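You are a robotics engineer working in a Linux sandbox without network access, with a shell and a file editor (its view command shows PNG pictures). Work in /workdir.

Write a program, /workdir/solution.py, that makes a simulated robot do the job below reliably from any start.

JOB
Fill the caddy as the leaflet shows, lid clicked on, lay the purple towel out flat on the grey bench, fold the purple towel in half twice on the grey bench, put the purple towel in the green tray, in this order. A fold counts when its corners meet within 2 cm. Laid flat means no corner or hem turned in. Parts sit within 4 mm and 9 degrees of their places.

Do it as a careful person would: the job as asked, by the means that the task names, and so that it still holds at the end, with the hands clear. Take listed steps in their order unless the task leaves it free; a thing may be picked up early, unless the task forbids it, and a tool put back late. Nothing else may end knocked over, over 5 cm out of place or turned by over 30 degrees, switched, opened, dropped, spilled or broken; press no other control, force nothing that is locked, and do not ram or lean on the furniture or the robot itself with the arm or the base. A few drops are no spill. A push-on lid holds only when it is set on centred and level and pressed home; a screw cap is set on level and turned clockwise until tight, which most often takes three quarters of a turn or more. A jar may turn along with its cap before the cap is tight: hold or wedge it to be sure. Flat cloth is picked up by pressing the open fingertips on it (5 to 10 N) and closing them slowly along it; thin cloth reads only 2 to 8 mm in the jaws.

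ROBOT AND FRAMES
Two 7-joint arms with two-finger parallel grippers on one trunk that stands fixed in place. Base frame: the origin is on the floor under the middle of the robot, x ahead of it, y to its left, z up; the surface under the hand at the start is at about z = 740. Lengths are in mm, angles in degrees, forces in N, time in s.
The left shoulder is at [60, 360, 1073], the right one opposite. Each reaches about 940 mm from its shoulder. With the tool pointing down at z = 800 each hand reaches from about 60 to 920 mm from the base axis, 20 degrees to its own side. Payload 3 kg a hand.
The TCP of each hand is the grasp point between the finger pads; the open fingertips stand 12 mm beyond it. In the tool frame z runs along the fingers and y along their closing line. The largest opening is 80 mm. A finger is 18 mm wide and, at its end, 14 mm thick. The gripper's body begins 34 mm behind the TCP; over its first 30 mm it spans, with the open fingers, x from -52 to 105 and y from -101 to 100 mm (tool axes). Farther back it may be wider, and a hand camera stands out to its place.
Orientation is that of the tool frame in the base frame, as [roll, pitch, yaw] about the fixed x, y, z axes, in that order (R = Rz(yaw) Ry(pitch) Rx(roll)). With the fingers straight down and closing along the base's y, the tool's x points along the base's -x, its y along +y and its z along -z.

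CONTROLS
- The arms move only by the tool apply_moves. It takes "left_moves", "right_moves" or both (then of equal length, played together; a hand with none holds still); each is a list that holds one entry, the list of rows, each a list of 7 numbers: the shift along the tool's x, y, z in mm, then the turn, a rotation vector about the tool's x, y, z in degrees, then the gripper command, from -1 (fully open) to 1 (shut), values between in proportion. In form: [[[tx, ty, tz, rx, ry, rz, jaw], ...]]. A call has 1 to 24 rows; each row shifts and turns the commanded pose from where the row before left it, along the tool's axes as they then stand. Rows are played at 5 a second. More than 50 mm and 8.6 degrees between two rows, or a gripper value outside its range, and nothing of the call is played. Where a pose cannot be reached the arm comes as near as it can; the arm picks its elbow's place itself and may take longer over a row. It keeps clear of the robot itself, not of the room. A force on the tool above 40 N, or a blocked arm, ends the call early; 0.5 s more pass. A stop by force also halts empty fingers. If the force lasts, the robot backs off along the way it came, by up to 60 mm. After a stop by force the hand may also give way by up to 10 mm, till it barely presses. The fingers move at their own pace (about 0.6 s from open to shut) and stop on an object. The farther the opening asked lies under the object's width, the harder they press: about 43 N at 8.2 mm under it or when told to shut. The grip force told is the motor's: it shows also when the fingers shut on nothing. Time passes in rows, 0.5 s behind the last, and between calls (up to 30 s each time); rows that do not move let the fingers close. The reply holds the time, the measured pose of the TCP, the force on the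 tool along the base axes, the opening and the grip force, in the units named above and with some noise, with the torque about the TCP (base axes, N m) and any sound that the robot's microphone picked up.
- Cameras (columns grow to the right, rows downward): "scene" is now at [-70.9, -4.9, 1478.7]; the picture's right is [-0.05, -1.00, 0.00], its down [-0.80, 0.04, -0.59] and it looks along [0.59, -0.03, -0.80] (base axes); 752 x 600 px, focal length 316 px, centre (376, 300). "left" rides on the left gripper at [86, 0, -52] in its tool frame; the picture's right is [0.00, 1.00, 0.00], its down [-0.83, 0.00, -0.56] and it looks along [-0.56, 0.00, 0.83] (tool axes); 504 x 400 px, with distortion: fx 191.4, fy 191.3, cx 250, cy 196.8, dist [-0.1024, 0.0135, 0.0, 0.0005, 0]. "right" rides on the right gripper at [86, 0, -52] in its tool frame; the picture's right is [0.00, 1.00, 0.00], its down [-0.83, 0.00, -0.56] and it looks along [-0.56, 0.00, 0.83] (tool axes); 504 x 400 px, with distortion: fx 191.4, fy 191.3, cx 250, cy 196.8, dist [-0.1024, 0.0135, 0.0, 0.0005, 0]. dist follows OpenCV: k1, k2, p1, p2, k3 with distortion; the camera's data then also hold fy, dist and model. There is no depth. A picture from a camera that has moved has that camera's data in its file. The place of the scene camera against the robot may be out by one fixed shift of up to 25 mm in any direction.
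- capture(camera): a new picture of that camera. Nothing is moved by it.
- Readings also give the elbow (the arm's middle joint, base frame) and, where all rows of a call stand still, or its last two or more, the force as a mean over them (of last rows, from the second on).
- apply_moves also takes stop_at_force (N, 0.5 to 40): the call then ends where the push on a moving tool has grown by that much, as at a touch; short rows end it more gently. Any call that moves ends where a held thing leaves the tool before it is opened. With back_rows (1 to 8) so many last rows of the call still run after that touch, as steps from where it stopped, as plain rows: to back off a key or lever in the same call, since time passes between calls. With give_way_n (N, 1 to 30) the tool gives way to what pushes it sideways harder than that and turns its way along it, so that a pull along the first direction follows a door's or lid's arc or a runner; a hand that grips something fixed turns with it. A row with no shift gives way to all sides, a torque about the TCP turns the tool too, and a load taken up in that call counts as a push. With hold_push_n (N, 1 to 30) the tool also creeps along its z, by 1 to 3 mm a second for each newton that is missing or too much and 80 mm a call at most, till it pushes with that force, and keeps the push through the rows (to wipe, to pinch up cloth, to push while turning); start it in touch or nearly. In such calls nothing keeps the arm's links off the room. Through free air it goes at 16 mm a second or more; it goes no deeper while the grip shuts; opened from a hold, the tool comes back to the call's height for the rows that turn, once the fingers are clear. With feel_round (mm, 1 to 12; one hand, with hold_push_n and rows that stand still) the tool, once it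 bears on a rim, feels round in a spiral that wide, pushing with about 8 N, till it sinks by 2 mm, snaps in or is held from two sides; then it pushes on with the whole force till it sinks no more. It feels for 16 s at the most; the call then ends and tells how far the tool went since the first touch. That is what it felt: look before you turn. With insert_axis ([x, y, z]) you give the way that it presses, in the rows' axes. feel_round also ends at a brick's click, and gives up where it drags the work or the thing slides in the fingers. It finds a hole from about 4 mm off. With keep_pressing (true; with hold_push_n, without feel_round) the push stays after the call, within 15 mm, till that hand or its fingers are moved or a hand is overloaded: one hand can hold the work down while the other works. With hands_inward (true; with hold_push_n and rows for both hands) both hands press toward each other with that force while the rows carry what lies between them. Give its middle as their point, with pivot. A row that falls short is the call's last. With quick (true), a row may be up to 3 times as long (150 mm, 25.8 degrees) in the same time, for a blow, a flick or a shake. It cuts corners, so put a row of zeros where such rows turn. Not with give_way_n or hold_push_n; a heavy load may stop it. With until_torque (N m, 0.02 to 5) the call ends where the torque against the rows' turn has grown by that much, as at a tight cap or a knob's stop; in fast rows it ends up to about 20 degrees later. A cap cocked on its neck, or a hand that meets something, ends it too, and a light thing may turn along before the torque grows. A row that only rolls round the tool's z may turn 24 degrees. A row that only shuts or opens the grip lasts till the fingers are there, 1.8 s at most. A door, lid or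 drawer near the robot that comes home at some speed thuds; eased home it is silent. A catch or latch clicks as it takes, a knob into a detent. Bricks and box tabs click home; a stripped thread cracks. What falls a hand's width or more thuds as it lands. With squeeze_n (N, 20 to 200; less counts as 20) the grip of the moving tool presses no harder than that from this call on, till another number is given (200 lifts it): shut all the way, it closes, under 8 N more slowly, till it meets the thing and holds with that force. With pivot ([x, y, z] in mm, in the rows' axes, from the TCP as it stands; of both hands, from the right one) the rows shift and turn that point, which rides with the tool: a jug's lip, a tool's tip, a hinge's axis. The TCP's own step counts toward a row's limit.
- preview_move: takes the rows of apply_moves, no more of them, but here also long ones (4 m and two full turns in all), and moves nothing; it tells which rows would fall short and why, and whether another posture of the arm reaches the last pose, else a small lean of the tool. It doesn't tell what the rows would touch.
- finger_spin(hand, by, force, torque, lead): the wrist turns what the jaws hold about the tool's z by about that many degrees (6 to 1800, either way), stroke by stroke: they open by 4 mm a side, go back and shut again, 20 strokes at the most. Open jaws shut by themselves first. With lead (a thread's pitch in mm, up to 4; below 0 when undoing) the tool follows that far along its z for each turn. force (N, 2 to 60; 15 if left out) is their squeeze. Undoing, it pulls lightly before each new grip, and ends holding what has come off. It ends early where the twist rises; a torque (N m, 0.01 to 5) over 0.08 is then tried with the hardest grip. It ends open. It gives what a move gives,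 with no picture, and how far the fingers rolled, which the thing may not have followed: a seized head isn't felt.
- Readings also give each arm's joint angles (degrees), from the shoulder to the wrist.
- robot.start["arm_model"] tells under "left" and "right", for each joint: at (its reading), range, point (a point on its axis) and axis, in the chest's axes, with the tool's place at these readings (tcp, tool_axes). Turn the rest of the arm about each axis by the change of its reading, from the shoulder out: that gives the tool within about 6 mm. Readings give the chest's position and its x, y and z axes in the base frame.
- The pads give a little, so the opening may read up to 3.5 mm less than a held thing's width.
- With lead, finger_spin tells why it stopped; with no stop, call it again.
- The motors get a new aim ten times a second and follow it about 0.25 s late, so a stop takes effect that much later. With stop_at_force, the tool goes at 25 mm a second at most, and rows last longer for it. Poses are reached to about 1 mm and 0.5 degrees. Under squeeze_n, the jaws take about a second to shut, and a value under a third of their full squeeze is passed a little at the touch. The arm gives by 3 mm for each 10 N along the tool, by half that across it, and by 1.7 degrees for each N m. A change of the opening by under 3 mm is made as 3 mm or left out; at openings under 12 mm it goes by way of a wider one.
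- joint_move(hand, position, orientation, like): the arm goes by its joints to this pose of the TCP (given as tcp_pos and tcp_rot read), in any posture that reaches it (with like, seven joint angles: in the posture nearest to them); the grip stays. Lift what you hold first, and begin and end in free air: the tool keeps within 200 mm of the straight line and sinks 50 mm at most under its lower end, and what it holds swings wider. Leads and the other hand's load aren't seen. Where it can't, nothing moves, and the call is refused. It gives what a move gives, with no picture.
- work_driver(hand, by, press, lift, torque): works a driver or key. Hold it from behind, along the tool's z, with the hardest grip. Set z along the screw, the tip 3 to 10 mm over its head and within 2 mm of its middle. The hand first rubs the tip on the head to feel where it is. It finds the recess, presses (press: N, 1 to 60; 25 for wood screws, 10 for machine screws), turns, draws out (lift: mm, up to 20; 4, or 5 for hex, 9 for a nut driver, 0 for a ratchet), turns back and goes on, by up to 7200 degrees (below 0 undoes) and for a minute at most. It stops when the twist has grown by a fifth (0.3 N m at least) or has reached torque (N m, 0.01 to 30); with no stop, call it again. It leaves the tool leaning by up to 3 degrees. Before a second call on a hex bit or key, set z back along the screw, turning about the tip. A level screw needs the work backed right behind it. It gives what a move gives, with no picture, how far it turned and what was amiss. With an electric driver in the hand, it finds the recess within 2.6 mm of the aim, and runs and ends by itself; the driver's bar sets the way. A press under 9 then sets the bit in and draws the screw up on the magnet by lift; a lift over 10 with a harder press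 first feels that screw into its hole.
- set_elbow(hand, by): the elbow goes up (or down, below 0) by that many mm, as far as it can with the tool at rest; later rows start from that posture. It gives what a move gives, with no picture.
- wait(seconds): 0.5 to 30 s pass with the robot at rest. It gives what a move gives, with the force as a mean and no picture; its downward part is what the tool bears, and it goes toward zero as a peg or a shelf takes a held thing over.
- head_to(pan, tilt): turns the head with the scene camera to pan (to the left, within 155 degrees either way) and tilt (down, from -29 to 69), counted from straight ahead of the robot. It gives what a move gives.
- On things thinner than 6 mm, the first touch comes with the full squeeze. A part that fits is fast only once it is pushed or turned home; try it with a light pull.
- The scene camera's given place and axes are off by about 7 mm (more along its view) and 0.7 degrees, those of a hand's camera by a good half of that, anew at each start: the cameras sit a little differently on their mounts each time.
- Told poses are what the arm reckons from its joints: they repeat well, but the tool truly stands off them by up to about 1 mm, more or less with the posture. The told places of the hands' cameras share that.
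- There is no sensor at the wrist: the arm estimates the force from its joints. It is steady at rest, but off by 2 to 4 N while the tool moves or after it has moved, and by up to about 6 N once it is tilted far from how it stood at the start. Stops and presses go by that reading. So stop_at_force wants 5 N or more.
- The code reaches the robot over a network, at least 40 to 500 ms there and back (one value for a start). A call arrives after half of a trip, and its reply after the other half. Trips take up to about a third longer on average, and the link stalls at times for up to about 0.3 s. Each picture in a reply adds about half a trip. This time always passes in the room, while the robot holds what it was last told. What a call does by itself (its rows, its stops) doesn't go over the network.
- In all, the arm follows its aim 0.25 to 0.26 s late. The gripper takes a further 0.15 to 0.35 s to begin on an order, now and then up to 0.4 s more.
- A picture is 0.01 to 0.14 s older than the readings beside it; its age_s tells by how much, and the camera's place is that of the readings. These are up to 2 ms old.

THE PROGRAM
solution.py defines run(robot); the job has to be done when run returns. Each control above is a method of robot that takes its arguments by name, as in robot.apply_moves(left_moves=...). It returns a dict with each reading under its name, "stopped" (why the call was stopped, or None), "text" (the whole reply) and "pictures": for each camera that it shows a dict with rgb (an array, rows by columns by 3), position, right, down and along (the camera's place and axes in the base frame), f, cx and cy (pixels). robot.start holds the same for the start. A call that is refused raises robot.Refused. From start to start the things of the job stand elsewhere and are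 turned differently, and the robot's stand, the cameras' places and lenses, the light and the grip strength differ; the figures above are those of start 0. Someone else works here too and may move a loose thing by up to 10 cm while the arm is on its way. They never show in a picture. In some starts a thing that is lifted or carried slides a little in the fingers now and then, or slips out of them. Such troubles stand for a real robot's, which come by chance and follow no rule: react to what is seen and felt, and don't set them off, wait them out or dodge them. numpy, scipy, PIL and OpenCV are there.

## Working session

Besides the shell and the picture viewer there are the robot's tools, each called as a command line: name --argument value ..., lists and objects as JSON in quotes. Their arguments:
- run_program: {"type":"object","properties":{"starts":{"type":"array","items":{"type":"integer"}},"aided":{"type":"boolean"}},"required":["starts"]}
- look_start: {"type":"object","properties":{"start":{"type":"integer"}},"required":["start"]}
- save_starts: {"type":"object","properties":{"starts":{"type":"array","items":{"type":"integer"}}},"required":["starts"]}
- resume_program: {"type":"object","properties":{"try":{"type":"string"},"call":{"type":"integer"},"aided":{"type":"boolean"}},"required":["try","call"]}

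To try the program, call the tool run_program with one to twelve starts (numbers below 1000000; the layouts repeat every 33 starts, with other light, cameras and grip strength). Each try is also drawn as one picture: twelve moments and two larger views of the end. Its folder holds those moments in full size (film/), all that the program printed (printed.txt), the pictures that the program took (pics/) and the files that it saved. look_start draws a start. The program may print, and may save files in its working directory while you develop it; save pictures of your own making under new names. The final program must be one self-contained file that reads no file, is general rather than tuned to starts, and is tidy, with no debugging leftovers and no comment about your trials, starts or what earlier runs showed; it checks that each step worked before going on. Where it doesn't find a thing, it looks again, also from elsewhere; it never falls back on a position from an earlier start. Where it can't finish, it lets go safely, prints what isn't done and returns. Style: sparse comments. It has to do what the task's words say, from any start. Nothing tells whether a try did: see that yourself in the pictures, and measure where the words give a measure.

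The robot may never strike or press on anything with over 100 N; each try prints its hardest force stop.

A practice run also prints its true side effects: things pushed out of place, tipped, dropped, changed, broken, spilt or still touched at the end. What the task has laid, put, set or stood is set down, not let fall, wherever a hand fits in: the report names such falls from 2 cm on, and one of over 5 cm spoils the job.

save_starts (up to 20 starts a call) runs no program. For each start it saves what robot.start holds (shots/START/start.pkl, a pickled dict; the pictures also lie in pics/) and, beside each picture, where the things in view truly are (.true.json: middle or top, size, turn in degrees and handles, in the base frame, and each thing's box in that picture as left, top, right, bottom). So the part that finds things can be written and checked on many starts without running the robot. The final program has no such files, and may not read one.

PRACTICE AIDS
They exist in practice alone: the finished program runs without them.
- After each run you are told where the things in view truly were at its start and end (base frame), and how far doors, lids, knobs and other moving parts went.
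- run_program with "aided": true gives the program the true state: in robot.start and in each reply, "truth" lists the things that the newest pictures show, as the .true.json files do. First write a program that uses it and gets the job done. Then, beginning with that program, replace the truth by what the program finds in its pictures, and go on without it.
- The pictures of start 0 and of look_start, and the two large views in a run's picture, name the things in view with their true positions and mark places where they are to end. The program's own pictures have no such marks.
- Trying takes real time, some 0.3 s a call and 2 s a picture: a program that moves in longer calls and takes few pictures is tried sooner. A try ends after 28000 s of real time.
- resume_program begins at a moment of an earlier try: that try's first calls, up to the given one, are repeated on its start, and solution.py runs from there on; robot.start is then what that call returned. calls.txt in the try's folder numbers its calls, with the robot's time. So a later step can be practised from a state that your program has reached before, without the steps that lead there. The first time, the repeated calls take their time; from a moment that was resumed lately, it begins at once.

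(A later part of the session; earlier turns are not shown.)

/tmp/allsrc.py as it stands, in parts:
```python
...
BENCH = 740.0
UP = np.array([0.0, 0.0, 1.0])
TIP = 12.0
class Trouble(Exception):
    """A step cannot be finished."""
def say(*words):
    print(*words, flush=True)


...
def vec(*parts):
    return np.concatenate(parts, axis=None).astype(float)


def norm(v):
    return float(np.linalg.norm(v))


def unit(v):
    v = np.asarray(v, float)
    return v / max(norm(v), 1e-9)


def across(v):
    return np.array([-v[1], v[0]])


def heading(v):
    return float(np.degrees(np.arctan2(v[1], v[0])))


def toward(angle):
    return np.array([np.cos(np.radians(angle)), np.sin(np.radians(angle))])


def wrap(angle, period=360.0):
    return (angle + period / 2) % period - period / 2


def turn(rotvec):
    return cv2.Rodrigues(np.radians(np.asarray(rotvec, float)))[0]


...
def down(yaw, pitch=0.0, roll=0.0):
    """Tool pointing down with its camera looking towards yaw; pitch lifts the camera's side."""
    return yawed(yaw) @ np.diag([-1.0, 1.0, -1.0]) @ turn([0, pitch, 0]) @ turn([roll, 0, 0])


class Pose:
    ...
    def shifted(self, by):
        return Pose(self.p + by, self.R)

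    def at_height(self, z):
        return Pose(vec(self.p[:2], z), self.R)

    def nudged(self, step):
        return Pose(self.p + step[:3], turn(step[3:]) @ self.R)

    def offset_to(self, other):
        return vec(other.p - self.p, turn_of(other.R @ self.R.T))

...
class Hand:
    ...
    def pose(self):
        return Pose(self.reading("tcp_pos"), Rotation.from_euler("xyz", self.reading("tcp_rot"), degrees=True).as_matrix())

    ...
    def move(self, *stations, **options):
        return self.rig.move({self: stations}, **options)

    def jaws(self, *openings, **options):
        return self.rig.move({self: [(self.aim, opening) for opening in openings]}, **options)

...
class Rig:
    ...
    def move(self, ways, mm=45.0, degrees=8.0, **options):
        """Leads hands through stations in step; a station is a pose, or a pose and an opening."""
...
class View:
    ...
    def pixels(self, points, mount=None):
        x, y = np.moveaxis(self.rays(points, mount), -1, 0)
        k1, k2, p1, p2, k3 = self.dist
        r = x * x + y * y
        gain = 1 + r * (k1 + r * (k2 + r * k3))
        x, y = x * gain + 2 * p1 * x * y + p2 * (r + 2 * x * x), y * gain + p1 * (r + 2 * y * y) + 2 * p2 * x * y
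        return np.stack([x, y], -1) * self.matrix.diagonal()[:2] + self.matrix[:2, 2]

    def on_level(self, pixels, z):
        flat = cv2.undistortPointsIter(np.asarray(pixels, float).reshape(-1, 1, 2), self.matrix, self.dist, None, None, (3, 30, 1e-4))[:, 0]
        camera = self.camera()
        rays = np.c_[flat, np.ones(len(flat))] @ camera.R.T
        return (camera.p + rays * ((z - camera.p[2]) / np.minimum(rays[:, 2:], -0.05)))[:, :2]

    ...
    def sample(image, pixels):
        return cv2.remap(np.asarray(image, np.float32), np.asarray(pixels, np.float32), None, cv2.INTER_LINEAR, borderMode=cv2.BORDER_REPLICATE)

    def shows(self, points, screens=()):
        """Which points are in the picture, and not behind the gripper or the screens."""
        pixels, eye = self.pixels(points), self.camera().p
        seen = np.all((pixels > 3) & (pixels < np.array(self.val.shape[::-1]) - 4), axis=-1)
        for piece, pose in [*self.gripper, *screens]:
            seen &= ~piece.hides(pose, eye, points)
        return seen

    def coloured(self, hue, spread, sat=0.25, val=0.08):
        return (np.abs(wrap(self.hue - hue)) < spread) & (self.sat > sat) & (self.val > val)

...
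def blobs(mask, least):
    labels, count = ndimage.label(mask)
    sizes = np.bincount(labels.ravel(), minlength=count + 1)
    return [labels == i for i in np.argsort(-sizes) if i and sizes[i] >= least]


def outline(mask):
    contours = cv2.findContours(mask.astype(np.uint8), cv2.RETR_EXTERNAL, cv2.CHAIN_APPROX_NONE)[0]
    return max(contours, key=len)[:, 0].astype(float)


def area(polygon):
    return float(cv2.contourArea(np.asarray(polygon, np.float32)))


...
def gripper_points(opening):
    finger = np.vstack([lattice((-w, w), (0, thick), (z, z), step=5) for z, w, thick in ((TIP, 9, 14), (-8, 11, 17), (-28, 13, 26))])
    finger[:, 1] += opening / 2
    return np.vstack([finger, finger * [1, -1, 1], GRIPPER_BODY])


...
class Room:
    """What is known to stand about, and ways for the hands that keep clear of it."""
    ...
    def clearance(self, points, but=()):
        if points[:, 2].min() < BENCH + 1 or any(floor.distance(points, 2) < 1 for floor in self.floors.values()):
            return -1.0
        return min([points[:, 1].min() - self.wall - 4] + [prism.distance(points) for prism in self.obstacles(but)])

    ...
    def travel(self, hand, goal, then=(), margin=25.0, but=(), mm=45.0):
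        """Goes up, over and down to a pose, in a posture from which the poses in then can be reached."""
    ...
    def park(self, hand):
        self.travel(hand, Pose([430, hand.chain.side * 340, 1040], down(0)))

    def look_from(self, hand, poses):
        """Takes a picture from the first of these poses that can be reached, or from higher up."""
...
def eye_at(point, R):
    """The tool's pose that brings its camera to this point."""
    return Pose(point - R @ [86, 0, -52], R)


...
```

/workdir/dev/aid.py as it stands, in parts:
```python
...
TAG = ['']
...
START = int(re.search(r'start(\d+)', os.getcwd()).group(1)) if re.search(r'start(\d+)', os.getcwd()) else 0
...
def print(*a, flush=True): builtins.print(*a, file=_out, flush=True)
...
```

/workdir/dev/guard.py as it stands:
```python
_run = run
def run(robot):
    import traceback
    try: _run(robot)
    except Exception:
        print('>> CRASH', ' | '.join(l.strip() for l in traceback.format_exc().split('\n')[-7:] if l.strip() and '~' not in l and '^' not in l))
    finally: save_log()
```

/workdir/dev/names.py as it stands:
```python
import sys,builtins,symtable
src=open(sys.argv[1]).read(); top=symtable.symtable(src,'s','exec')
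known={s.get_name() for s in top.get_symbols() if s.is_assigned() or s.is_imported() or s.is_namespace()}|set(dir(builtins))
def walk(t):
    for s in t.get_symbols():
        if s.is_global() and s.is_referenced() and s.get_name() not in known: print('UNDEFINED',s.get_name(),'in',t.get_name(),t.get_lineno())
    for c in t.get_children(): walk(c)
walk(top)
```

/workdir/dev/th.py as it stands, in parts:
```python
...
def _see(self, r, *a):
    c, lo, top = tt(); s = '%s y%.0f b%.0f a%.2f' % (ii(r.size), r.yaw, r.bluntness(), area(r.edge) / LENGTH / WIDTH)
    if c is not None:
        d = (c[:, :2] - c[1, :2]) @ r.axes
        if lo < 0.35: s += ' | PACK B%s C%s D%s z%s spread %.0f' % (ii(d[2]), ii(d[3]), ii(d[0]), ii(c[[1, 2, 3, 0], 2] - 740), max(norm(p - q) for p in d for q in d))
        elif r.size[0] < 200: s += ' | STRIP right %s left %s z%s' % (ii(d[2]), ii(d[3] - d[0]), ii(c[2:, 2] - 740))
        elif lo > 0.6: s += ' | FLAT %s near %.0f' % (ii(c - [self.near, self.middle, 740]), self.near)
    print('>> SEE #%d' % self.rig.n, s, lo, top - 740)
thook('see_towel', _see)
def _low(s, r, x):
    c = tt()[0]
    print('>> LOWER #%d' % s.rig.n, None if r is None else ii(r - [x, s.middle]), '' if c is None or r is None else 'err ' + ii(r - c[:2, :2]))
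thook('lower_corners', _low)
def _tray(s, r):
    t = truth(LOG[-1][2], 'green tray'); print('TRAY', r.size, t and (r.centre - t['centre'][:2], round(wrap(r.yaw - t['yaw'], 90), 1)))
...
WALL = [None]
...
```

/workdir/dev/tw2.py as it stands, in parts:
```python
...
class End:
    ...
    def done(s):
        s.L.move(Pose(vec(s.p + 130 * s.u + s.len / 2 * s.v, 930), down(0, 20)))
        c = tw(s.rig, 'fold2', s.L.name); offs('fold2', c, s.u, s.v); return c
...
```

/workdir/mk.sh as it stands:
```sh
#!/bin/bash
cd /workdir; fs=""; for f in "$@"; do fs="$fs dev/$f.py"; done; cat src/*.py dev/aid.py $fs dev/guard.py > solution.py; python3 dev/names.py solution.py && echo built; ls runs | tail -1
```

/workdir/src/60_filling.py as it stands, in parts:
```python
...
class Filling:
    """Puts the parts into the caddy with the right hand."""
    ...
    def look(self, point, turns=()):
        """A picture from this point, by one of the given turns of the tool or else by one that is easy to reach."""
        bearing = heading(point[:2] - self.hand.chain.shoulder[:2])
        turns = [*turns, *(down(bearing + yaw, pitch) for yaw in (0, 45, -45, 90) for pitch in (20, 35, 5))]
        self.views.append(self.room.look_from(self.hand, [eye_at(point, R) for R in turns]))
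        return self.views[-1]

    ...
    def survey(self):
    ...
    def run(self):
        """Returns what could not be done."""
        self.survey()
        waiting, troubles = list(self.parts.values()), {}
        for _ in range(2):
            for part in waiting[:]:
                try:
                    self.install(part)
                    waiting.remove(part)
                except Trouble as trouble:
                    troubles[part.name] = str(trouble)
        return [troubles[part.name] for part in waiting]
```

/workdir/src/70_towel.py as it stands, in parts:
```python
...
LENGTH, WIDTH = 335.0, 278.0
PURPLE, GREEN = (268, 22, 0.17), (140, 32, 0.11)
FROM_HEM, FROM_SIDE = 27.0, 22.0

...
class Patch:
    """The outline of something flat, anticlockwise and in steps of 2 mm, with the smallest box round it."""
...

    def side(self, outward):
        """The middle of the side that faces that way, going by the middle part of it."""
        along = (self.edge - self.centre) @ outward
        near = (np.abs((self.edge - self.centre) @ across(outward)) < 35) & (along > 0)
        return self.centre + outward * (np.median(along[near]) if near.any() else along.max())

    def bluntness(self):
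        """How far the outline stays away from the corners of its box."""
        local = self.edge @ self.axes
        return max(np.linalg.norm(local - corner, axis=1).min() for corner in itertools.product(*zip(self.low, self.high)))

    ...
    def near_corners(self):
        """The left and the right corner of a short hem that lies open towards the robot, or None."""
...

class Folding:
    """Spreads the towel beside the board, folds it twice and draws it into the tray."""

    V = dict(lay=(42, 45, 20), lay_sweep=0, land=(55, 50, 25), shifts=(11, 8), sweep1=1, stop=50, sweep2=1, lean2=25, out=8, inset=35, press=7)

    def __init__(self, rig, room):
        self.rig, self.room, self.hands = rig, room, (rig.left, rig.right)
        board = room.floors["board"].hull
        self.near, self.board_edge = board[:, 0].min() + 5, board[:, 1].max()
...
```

View /workdir/pics/a.png

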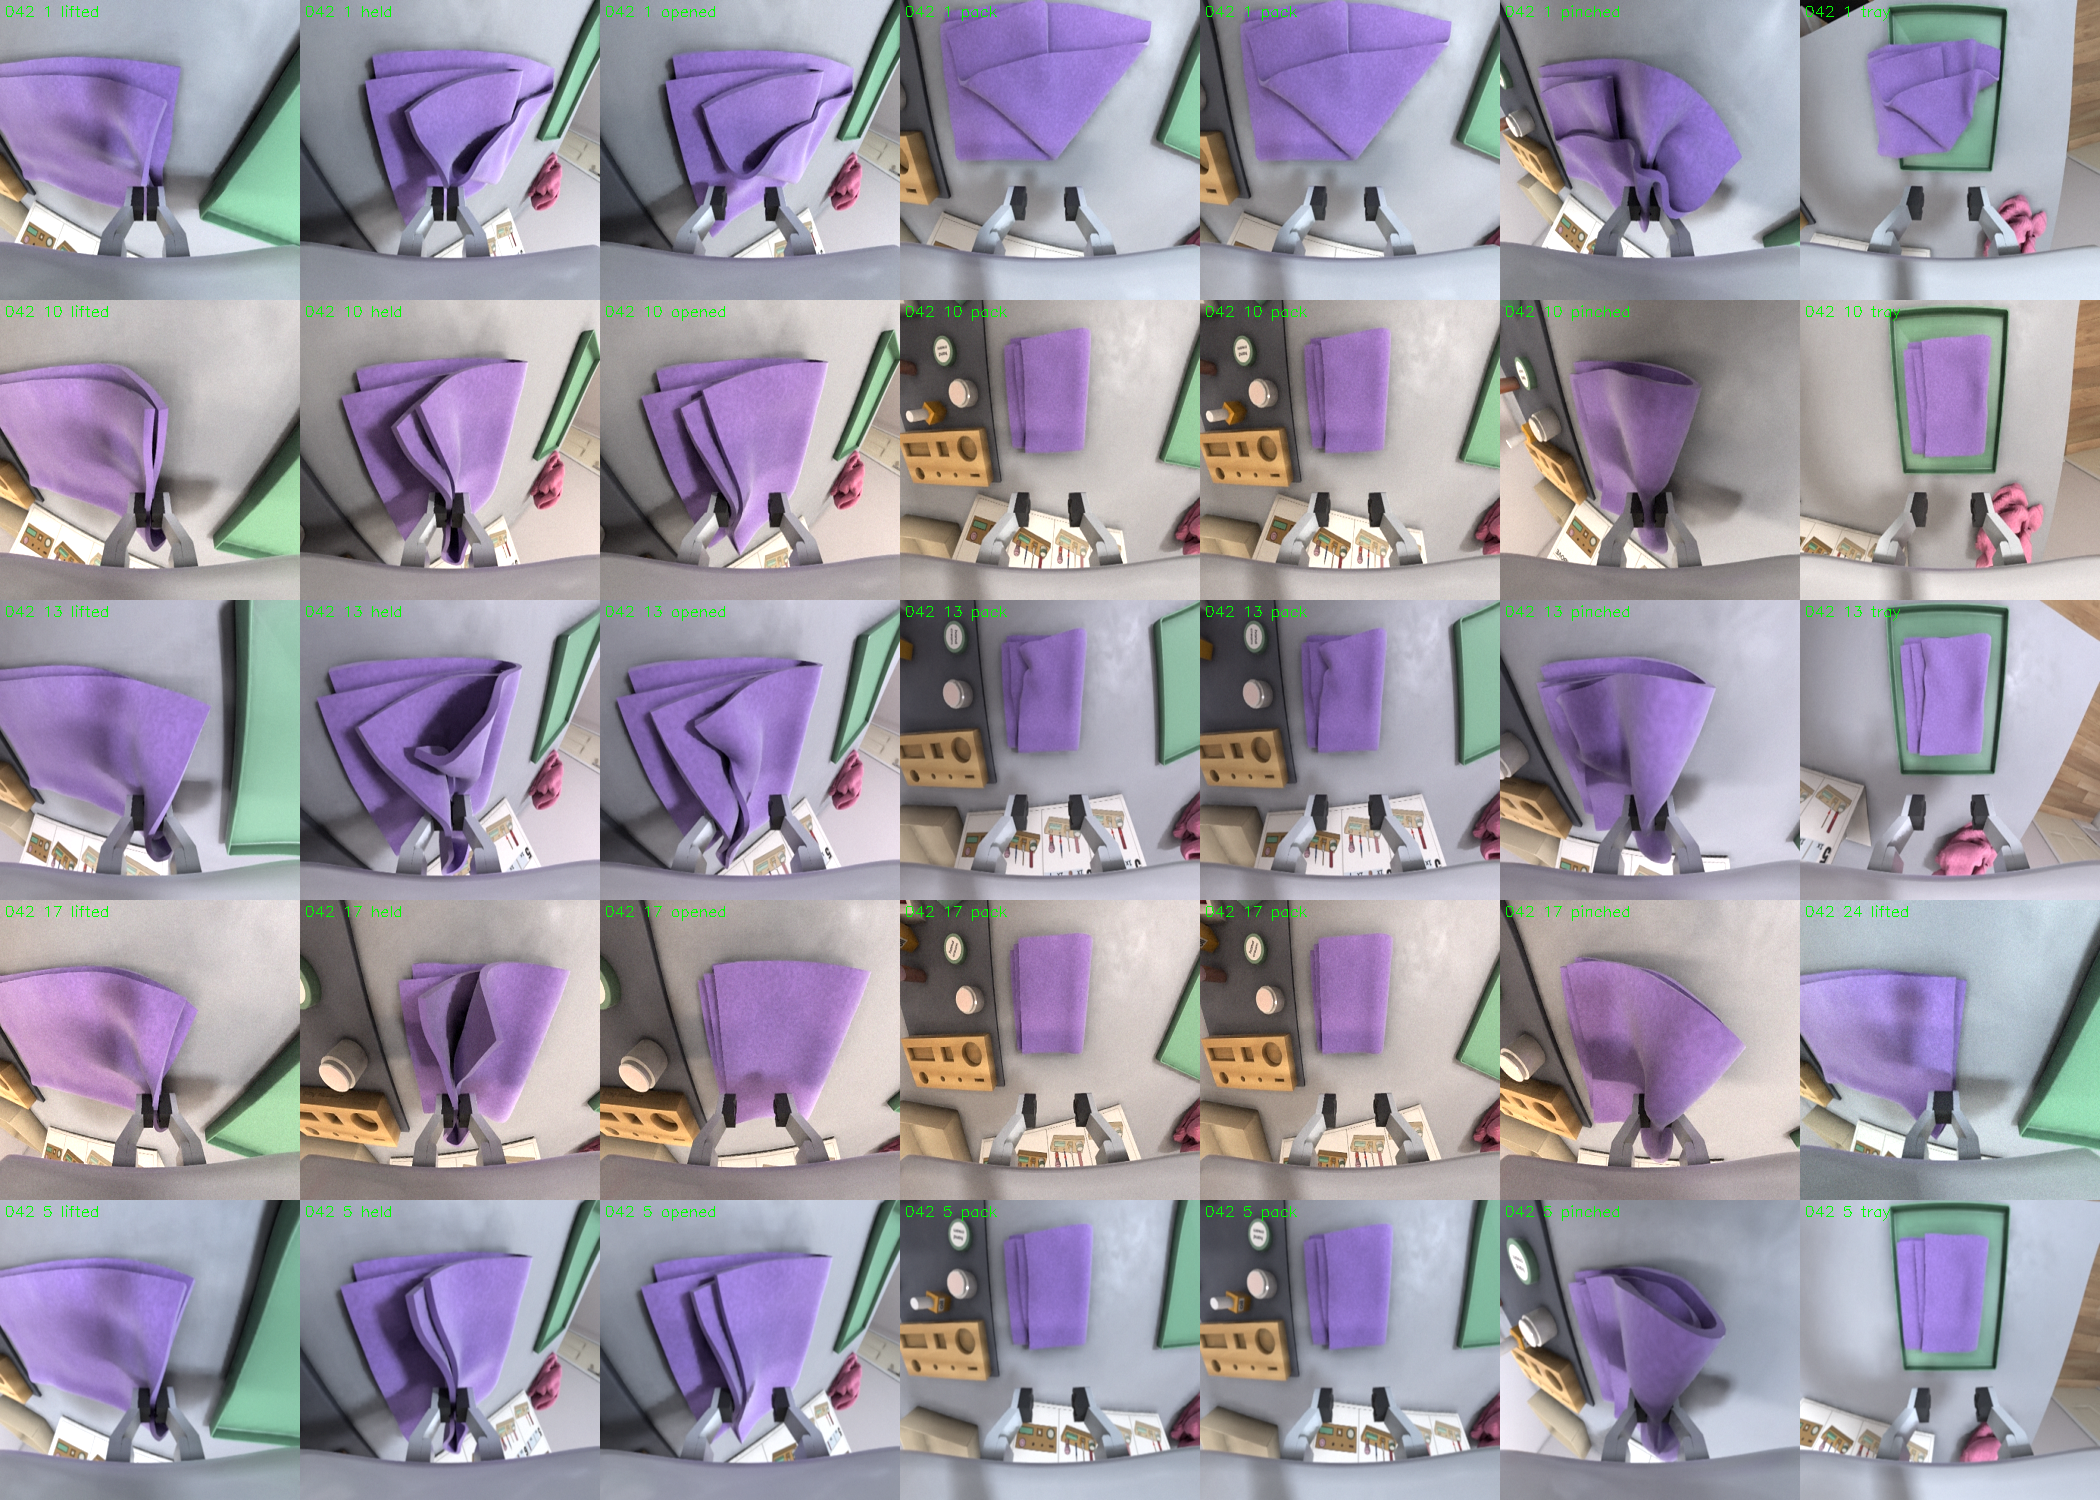

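```bash
cd /workdir; cp src/70_towel.py dev/70_towel_v2.txt
python3 - <<'E'
s=open('/workdir/src/70_towel.py').read()
head=s[:s.index('class Folding:')]
head=head.replace('FROM_HEM, FROM_SIDE = 27.0, 22.0','FROM_HEM, FROM_SIDE = 19.5, 22.0')
body='''def leaning(pose, way, lean):
    """The pose with the hand's body tipped towards a way, so that the fingers point back."""
    return Pose(pose.p, turn(vec(lean * across(way), 0)) @ pose.R)


class Folding:
    """Spreads the towel beside the board, folds it twice and draws it into the tray."""

    V = dict(e1=-8.5, lean1=40, t2=35, lean2=12, z2=56, on2=0, aside2=-4, t3=31)

    def __init__(self, rig, room):
        self.rig, self.room, self.hands = rig, room, (rig.left, rig.right)
        board = room.floors["board"].hull
        self.near, self.board_edge = board[:, 0].min() + 5, board[:, 1].max()
        self.middle = self.board_edge + 18 + WIDTH / 2
        self.towel = self.tray = None
        self.steady = False

    def choose_lane(self):
        """Between the board and the tray, and not too near the right shoulder."""
        spare = self.see_tray().edge[:, 1].min() - self.board_edge - WIDTH
        wish = max(30, self.rig.right.chain.shoulder[1] + 150 - self.board_edge)
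        self.middle = self.board_edge + max(8, min(wish, spare - 36)) + WIDTH / 2

    # -------- looking

    def observe(self, hand, colour, centre, height, level):
        """The outline of the largest thing of a colour, looking again until the whole of it shows."""
        self.room.park(self.hands[hand is self.rig.left])
        for step in ((0, 0), (0, 0), (0, 120), (100, -60), (0, 0)):
            eye = vec(centre + step, BENCH + height)
            view = self.room.look_from(hand, [eye_at(eye, down(yaw, 20)) for yaw in (0, -25 * hand.chain.side)])
            for blob in blobs(view.coloured(*colour), 1500)[:1]:
                patch = Patch(view.on_level(outline(blob), BENCH + level))
                around = patch.centre + 1.06 * (patch.edge - patch.centre)
                if view.shows(np.c_[around, np.full(len(around), BENCH + level)]).all():
                    return patch
                centre = patch.centre
            height = min(height + 60, 440)
        return None

    def see_towel(self, centre, height=340, level=5, hand=None):
        before, self.towel = self.towel, self.observe(hand or self.rig.right, PURPLE, centre, height, level)
        if self.towel is None:
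            raise Trouble("the towel is not to be seen")
        self.steady = before is not None and norm(before.centre - self.towel.centre) + norm(before.size - self.towel.size) < 5
        return self.towel

    def see_tray(self):
        centre = self.tray.centre if self.tray else vec(self.near + 165, self.middle + 330)
        for height in (330, 420):
            tray = self.observe(self.rig.left, GREEN, centre, height, 17)
            if tray and np.abs(np.sort(tray.size) - [210, 250]).max() < 18:
                self.tray = tray
                return tray
        raise Trouble("the tray is not to be seen")

    def unmoved(self, hand):
        """Whether the towel's edge still runs past this hand where it was seen."""
        view, edge = hand.look(), self.towel.edge
        normals = np.array([unit(across(step)) for step in np.roll(edge, -4, 0) - np.roll(edge, 4, 0)])
        close = np.linalg.norm(edge - view.tool.p[:2], axis=1) < 85
        shares = []
        for inset in (10, -14):
            points = np.c_[edge + inset * normals, np.full(len(edge), BENCH + 6)][close]
            points = points[view.shows(points)]
            shares.append(view.sample(view.coloured(*PURPLE), view.pixels(points)[None]).mean() if len(points) else 0.5)
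        return shares[0] > 0.8 and shares[1] < 0.35

    # -------- holding

    @staticmethod
    def above(hand, pose, height):
        """A pose that much higher, and far enough from the shoulder for the elbow's range."""
        away = pose.p[:2] - hand.chain.shoulder[:2]
        return pose.shifted(vec(unit(away) * max(0, 340 - norm(away)), height))

    def pinch(self, strokes, opening, least):
        """Presses the open fingers on the cloth, closes them slowly while each hand goes through its stroke, and lifts a little."""
        for hand in self.hands:
            if hand not in strokes:
                self.room.park(hand)
        for hand, (first, last) in reversed(strokes.items()):
            hand.jaws(opening)
            self.room.travel(hand, self.above(hand, first, 80), [first.shifted(20 * UP), first, last])
        if not (self.steady or all(self.unmoved(hand) for hand in strokes)):
            raise Slip
        self.rig.move({hand: [first.shifted(20 * UP), first] for hand, (first, _) in strokes.items()}, mm=25)
        shares = vec(np.zeros(4), np.linspace(0, 1, int(opening / 3.3))[1:], 1, 1)
        ways = {hand: [(first.nudged(share * first.offset_to(last)).shifted(0.1 * (i % 2) * first.R[:, 0]), opening * (1 - share))
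                       for i, share in enumerate(shares)] for hand, (first, last) in strokes.items()}
        if self.rig.move(ways, hold_push_n=7.5)["stopped"]:
            self.rig.move({hand: [(hand.aim, 0)] * 3 for hand in strokes})
        self.carry({hand: [hand.aim.at_height(BENCH + 48)] for hand in strokes}, 15, least)

    @staticmethod
    def scoop(edge, inward, depth, opening, leans, level, gap):
        """A stroke in which one finger pins the cloth that far in, while the other sweeps its edge up against it."""
        upright = Pose(vec(edge + depth * inward, BENCH + level), down(wrap(heading(across(inward)), 180)))
        side = np.sign(upright.R[:2, 1] @ inward)
        return [leaning(upright, inward, -lean) * Pose([0, -side * width / 2, -TIP]) for lean, width in zip(leans, (opening, gap))]

    def carry(self, ways, mm, least=1.3):
        if self.rig.move(ways, mm=mm)["stopped"] or any(hand.gap < least for hand in ways):
            raise Slip

    def let_go(self, hands, opening):
        self.rig.move({hand: [(hand.aim, opening)] * 3 + [self.above(hand, hand.aim, 70)] for hand in hands}, mm=25)

    def abreast(self, stations):
        """Ways for both hands along the towel's sides; a station is an x, a height and a lean towards the far side."""
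        return {hand: [leaning(Pose([x, self.middle + hand.chain.side * (WIDTH / 2 - FROM_SIDE + 2), BENCH + z], down(-90 * hand.chain.side)), toward(0), lean)
                       for x, z, lean in stations] for hand in self.hands}

    def trail(self, hand):
        """Lays the towel down by the one corner that is held, so that its hems come into view."""
        side = hand.chain.side
        way = [(330, -30, 1160), (300, -15, 1110), (35, 115, BENCH + 22)]
        hand.move(*[Pose([self.near + x, self.middle + side * y, z], down(-60 * side)) for x, y, z in way], mm=25)
        self.let_go([hand], 45)

    def recover(self):
        """Sets down whatever the fingers still hold."""
        holding = [hand for hand in self.hands if hand.opening == 0 and hand.gap > 1.3]
        for hand in self.hands:
            if hand not in holding:
                hand.move((self.above(hand, hand.aim, 40), 45))
                self.room.park(hand)
        if len(holding) == 1 and holding[0].aim.p[2] > BENCH + 130:
            self.trail(holding[0])
        elif holding:
            self.rig.move({hand: [hand.aim.at_height(BENCH + 30)] for hand in holding}, mm=20)
            self.let_go(holding, 45)

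    def attempt(self, step, *things):
        try:
            step(*things)
            return True
        except Slip:
            self.recover()
            return False

    # -------- the steps

    def lies_flat(self, towel):
        return np.abs(towel.size - [LENGTH + 2, WIDTH + 1]).max() < 10 and towel.bluntness() < 18 and area(towel.edge) > 0.95 * LENGTH * WIDTH

    def spread(self, towel):
        """Hangs the towel by its near corners and drapes it on the bench from the far side."""
        corners = towel.near_corners()
        if corners is None:
            return self.shake_out(towel)
        strokes = {}
        for hand, (point, inward) in zip(self.hands, corners):
            ahead = inward + 45 * hand.chain.side
            along = ahead - 90 * hand.chain.side
            strokes[hand] = [Pose(vec(point + FROM_HEM * toward(ahead) + FROM_SIDE * toward(along), BENCH + 19), down(along))] * 2
        self.pinch(strokes, 40, 3.0)
        x = self.near + 42
        self.carry(self.abreast([(x + 130, 355, 0), (x + 322, 355, 0)]), 32)
        self.carry(self.abreast([(x + 305, 310, 0), (x + 250, 287, 0), (x, 45, 20)]), 20)
        self.rig.move({hand: [(hand.aim, 60)] * 3 for hand in self.hands})
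        self.rig.move(self.abreast([(x - 7, 32, 15), (x - 52, 25, 15)]), mm=15)
        self.rig.move({hand: [self.above(hand, hand.aim, 70)] for hand in self.hands}, mm=25)

    def shake_out(self, towel):
        """Where no hem lies open: draws the towel out by one corner, or by its nearest point."""
        tip = towel.edge[towel.edge[:, 0].argmin()]
        _, point, inward = min(towel.corners(), key=lambda corner: corner[1][0], default=(0, tip, heading(towel.centre - tip)))
        hand = self.hands[int(point[1] < towel.centre[1])]
        self.pinch({hand: [Pose(vec(point + 30 * toward(inward), BENCH + 19), down(wrap(inward + 90, 180)))] * 2}, 40, 3.0)
        self.trail(hand)

    def fold_across(self, towel):
        """Lifts the towel by the middle of its sides and lays the two hanging halves down on each other."""
        ahead, strokes = towel.axes[:, 0], {}
        for hand in self.hands:
            outward = hand.chain.side * towel.axes[:, 1]
            hems = [towel.side(sense * ahead, 95 * outward) for sense in (1, -1)]
            # The near half comes to lie on top, where it has the shorter way.
            on = (np.mean(hems, axis=0) - towel.centre) @ ahead + self.V["e1"]
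            point = towel.side(outward) - FROM_SIDE * outward + on * ahead
            strokes[hand] = [Pose(vec(point, BENCH + 19), down(heading(-outward)))] * 2
        self.pinch(strokes, 45, 3.0)
        x = self.near + 30
        self.carry(self.abreast([(self.near + LENGTH / 2, 190, 0), (x, 190, 15)]), 20)
        self.carry(self.abreast([(x + 15, 168, 15), (x + 60, 140, 15), (x + 175, 48, self.V["lean1"])]), 15)
        self.rig.move({hand: [(hand.aim, 25)] * 3 for hand in self.hands})
        self.rig.move(self.abreast([(x + 205, 75, self.V["lean1"]), (x + 190, 150, 15)]), mm=15)

    def fold_along(self, towel):
        """Carries the left end of the strip over to the right one."""
        hand, way, V = self.rig.right, -towel.axes[:, 1], self.V
        end = towel.side(-way) - 4 * towel.axes[:, 0]
        self.pinch({hand: self.scoop(end, way, V["t2"], V["t2"] + 8, (6, 12), 12, 5)}, V["t2"] + 8, 3.9)
        stop, lean = 255 + V["on2"], V["lean2"]
        stations = [(70, 90, 0), (WIDTH / 2, 110, 0.4 * lean), (stop - 25, 90, 0.8 * lean), (stop, V["z2"], lean)]
        self.carry({hand: [leaning(Pose(vec(end + on * way + V["aside2"] * on / stop * towel.axes[:, 0], BENCH + z), down(towel.yaw)), way, lean) for on, z, lean in stations]}, 20)
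        hand.move(*[(hand.aim, 35)] * 3, hand.aim.shifted(vec(25 * way, 20)), hand.aim.shifted(vec(25 * way, 80)), mm=15)

    def draw_in(self, towel, tray):
        """Takes the pack by its second fold and draws it over the tray's rim."""
        hand, way, inward = self.rig.left, towel.axes[:, 1], tray.axes[:, 1]
        self.pinch({hand: self.scoop(towel.side(way), -way, self.V["t3"], 45, (10, 25), 22, 10)}, 45, 6.5)
        rim = tray.size[1] / 2
        stations = [(-rim, 60)] * bool((tray.centre - hand.aim.p[:2]) @ inward > rim) + [(0, 60), (48, 42)]
        self.carry({hand: [hand.aim.at_height(BENCH + 60)] + [Pose(vec(tray.centre + on * inward, BENCH + z), down(tray.yaw)) for on, z in stations]}, 18)
        self.let_go([hand], 40)

    def run(self):
        self.choose_lane()
        lane, half = vec(self.near + LENGTH / 2, self.middle), vec(self.near + 125, self.middle)
        towel = self.see_towel(lane)
        for _ in range(5):
            if not self.lies_flat(towel):
                self.attempt(self.spread, towel)
                towel = self.see_towel(lane)
            elif self.attempt(self.fold_across, towel):
                towel = self.see_towel(half, 260, 8)
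                if np.abs(towel.size - [LENGTH / 2, WIDTH]).max() < 35:
                    break
            else:
                towel = self.see_towel(lane)
        else:
            raise Trouble("the towel could not be laid flat and folded")
        for _ in range(4):
            self.attempt(self.fold_along, towel)
            towel = self.see_towel(towel.centre - [0, 60], 260, 12)
            if towel.size[1] < WIDTH - 30:
                break
        for _ in range(3):
            self.attempt(self.draw_in, towel, self.see_tray())
            towel = self.see_towel(self.tray.centre, 300, 14, self.rig.left)
            if np.all(np.abs((towel.edge - self.tray.centre) @ self.tray.axes) < self.tray.size / 2):
                return
        raise Trouble("the towel does not lie in the tray")
'''
head=head.replace('''    def side(self, outward):
        """The middle of the side that faces that way, going by the middle part of it."""
        along = (self.edge - self.centre) @ outward
        near = (np.abs((self.edge - self.centre) @ across(outward)) < 35) & (along > 0)
        return self.centre + outward * (np.median(along[near]) if near.any() else along.max())''','''    def side(self, outward, offset=0.0):
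        """Where the outline is met on going outward from the middle, or from a point that is offset from it."""
        start = self.centre + offset
        along = (self.edge - start) @ outward
        near = (np.abs((self.edge - start) @ across(outward)) < 30) & (along > 0)
        return start + outward * (np.median(along[near]) if near.any() else along.max())''')
open('/workdir/src/70_towel.py','w').write(head+body)
E
cat > src/80_job.py <<'E'


# ---------------------------------------------------------------- the job

def stand_clear(rig, room):
    """Sets down what a hand may still hold, and takes both hands away."""
    for hand in (rig.left, rig.right):
        try:
            if hand.opening == 0 and hand.gap > 1.3:
                hand.move(hand.aim.at_height(BENCH + 25), mm=5, stop_at_force=6)
                hand.move(*[(hand.aim, min(80, hand.gap + 20))] * 3, hand.aim.shifted(60 * UP))
            room.park(hand)
        except (Trouble, rig.robot.Refused):
            hand.move(hand.aim.at_height(max(hand.aim.p[2], BENCH + 200)))


def run(robot):
    rig = Rig(robot)
    room = Room(rig)
    undone = []
    for name, stage in (("filling the caddy", Filling), ("folding the towel and putting it away", Folding)):
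        stand_clear(rig, room)
        try:
            stage(rig, room).run()
        except (Trouble, robot.Refused) as trouble:
            undone.append(f"{name}: {trouble}")
    stand_clear(rig, room)
    say("Not done: " + "; ".join(undone) if undone else "Done.")
E
python3 - <<'E'
p='/workdir/src/60_filling.py'; s=open(p).read()
s=s.replace('''        """Returns what could not be done."""
        self.survey()''','''        self.survey()''').replace('''        return [troubles[part.name] for part in waiting]''','''        if waiting:
            raise Trouble(", ".join(troubles[part.name] for part in waiting))''')
open(p,'w').write(s)
p='/workdir/dev/th.py'; s=open(p).read()
a=s.index('def _low('); b=s.index('def _tray(')
s=s[:a]+s[b:]
s=s.replace("' | PACK B%s C%s D%s z%s spread %.0f'","' | PACK B%s C%s D%s z%s spread %.0f'")
s+='''
_carry = Folding.carry
def carry(self, ways, mm, least=1.3):
    if 'caddy' in self.room.floors:
        for h, w in ways.items():
            m = min(self.room.clearance(p(gripper_points(10)), ['behind']) for p in w)
            if m < 12: print('>> CLEAR', TAG[0], h.name, round(m))
    try: return _carry(self, ways, mm, least)
    finally:
        e = max(norm(h.pose.offset_to(h.aim)[:3]) for h in ways)
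        if e > 5: print('>> SHORT', TAG[0], round(e))
Folding.carry = carry
'''
open(p,'w').write(s)
E
cat > dev/h1.py <<'E'
VARS = {
 1: dict(t2=31), 2: dict(t2=38), 5: dict(t2=41, t3=25), 10: dict(lean2=0, z2=65, on2=-15), 13: dict(lean2=25, z2=50, on2=5, t3=37),
 19: dict(e1=-10.5), 20: dict(e1=-7), 32: dict(), 22: dict(),
}
def run(robot):
    rig = Rig(robot); room = Room(rig); F = Filling(rig, room)
    Folding.V.update(VARS.get(START % 33, {})); print('>> VAR', VARS.get(START % 33))
    try:
        room.park(rig.left)
        F.survey(); WALL[0] = room
        Folding(rig, room).run()
    except Trouble as e: print('>> TROUBLE', e)
E
./mk.sh th h1 && python3 dev/mock.py 1 | tail -3
```

```text
built
042_start5
>> FAIL see_tray Trouble('the tray is not to be seen') [80.0, 80.0]
>> TROUBLE the tray is not to be seen
```

```bash
cd /workdir; ls; ls dev src; wc -l src/*.py dev/*.py; cat mk.sh res.sh
```

```text
__pycache__
dev
mk.sh
pics
res.sh
runs
shots
solution.py
src
start0
tab.py
truth.pkl
dev:
70_towel_v1.txt
70_towel_v2.txt
aid.py
an1.py
c0.py
c1.py
cal1.py
cam.py
col.py
col2.py
e1.py
e2.py
e3.py
e4.py
f1.py
felt.py
g1.py
guard.py
h1.py
hooks.py
k1.py
k2.py
kin.py
l1.py
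lab.py
last.py
lib0.py
lib1.py
m1.py
m2.py
m3.py
m4.py
mock.py
mont.py
mounts.pkl
names.py
off.py
ov1.py
ov2.py
p1.py
p2.py
pv.py
q1.py
q2.py
sh2.py
shapes.py
show.py
t1.py
t2.py
t3.py
t4.py
t5.py
th.py
tw.py
tw2.py
v1.py
v2.py
v3.py
v4.py
v5.py
v6.py
v7.py
v8.py
w1.py
w2.py
w3.py
w4.py

src:
10_core.py
20_rig.py
30_view.py
40_room.py
45_search.py
50_parts.py
60_filling.py
70_towel.py
80_job.py
   219 src/10_core.py
   104 src/20_rig.py
   201 src/30_view.py
   152 src/40_room.py
    57 src/45_search.py
    75 src/50_parts.py
   407 src/60_filling.py
   304 src/70_towel.py
    28 src/80_job.py
    46 dev/aid.py
    15 dev/an1.py
    22 dev/c0.py
    92 dev/c1.py
    57 dev/cal1.py
    14 dev/cam.py
    17 dev/col.py
     9 dev/col2.py
    24 dev/e1.py
    50 dev/e2.py
    22 dev/e3.py
    25 dev/e4.py
    11 dev/f1.py
    11 dev/felt.py
    21 dev/g1.py
     7 dev/guard.py
    12 dev/h1.py
    44 dev/hooks.py
    11 dev/k1.py
    14 dev/k2.py
    17 dev/kin.py
    26 dev/l1.py
   121 dev/lab.py
    12 dev/last.py
    57 dev/lib0.py
    90 dev/lib1.py
    27 dev/m1.py
    37 dev/m2.py
    18 dev/m3.py
    21 dev/m4.py
    30 dev/mock.py
    12 dev/mont.py
     8 dev/names.py
    25 dev/off.py
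    22 dev/ov1.py
     9 dev/ov2.py
    31 dev/p1.py
    19 dev/p2.py
    14 dev/pv.py
    16 dev/q1.py
    13 dev/q2.py
     9 dev/sh2.py
    36 dev/shapes.py
    22 dev/show.py
    23 dev/t1.py
    34 dev/t2.py
    24 dev/t3.py
    33 dev/t4.py
    36 dev/t5.py
    55 dev/th.py
   107 dev/tw.py
    83 dev/tw2.py
    18 dev/v1.py
     8 dev/v2.py
    47 dev/v3.py
    24 dev/v4.py
     8 dev/v5.py
    15 dev/v6.py
    14 dev/v7.py
    10 dev/v8.py
     3 dev/w1.py
    10 dev/w2.py
    20 dev/w3.py
    20 dev/w4.py
  3355 total
#!/bin/bash
cd /workdir; fs=""; for f in "$@"; do fs="$fs dev/$f.py"; done; cat src/*.py dev/aid.py $fs dev/guard.py > solution.py; python3 dev/names.py solution.py && echo built; ls runs | tail -1
#!/bin/bash
cd /workdir; date +%T; for r in ${1//,/ }; do for d in runs/${r}*; do echo "== $d"; grep -hE 'TOWEL|STOP|VAR|!|OFFS|>>|REFUSED' $d/out.txt | grep -vE "${SKIP:-MOUNT}" | cut -c1-210; grep -A12 Traceback $d/printed.txt; done; done; cd dev; [ -n "$2" ] && python3 pv.py "$@"
```

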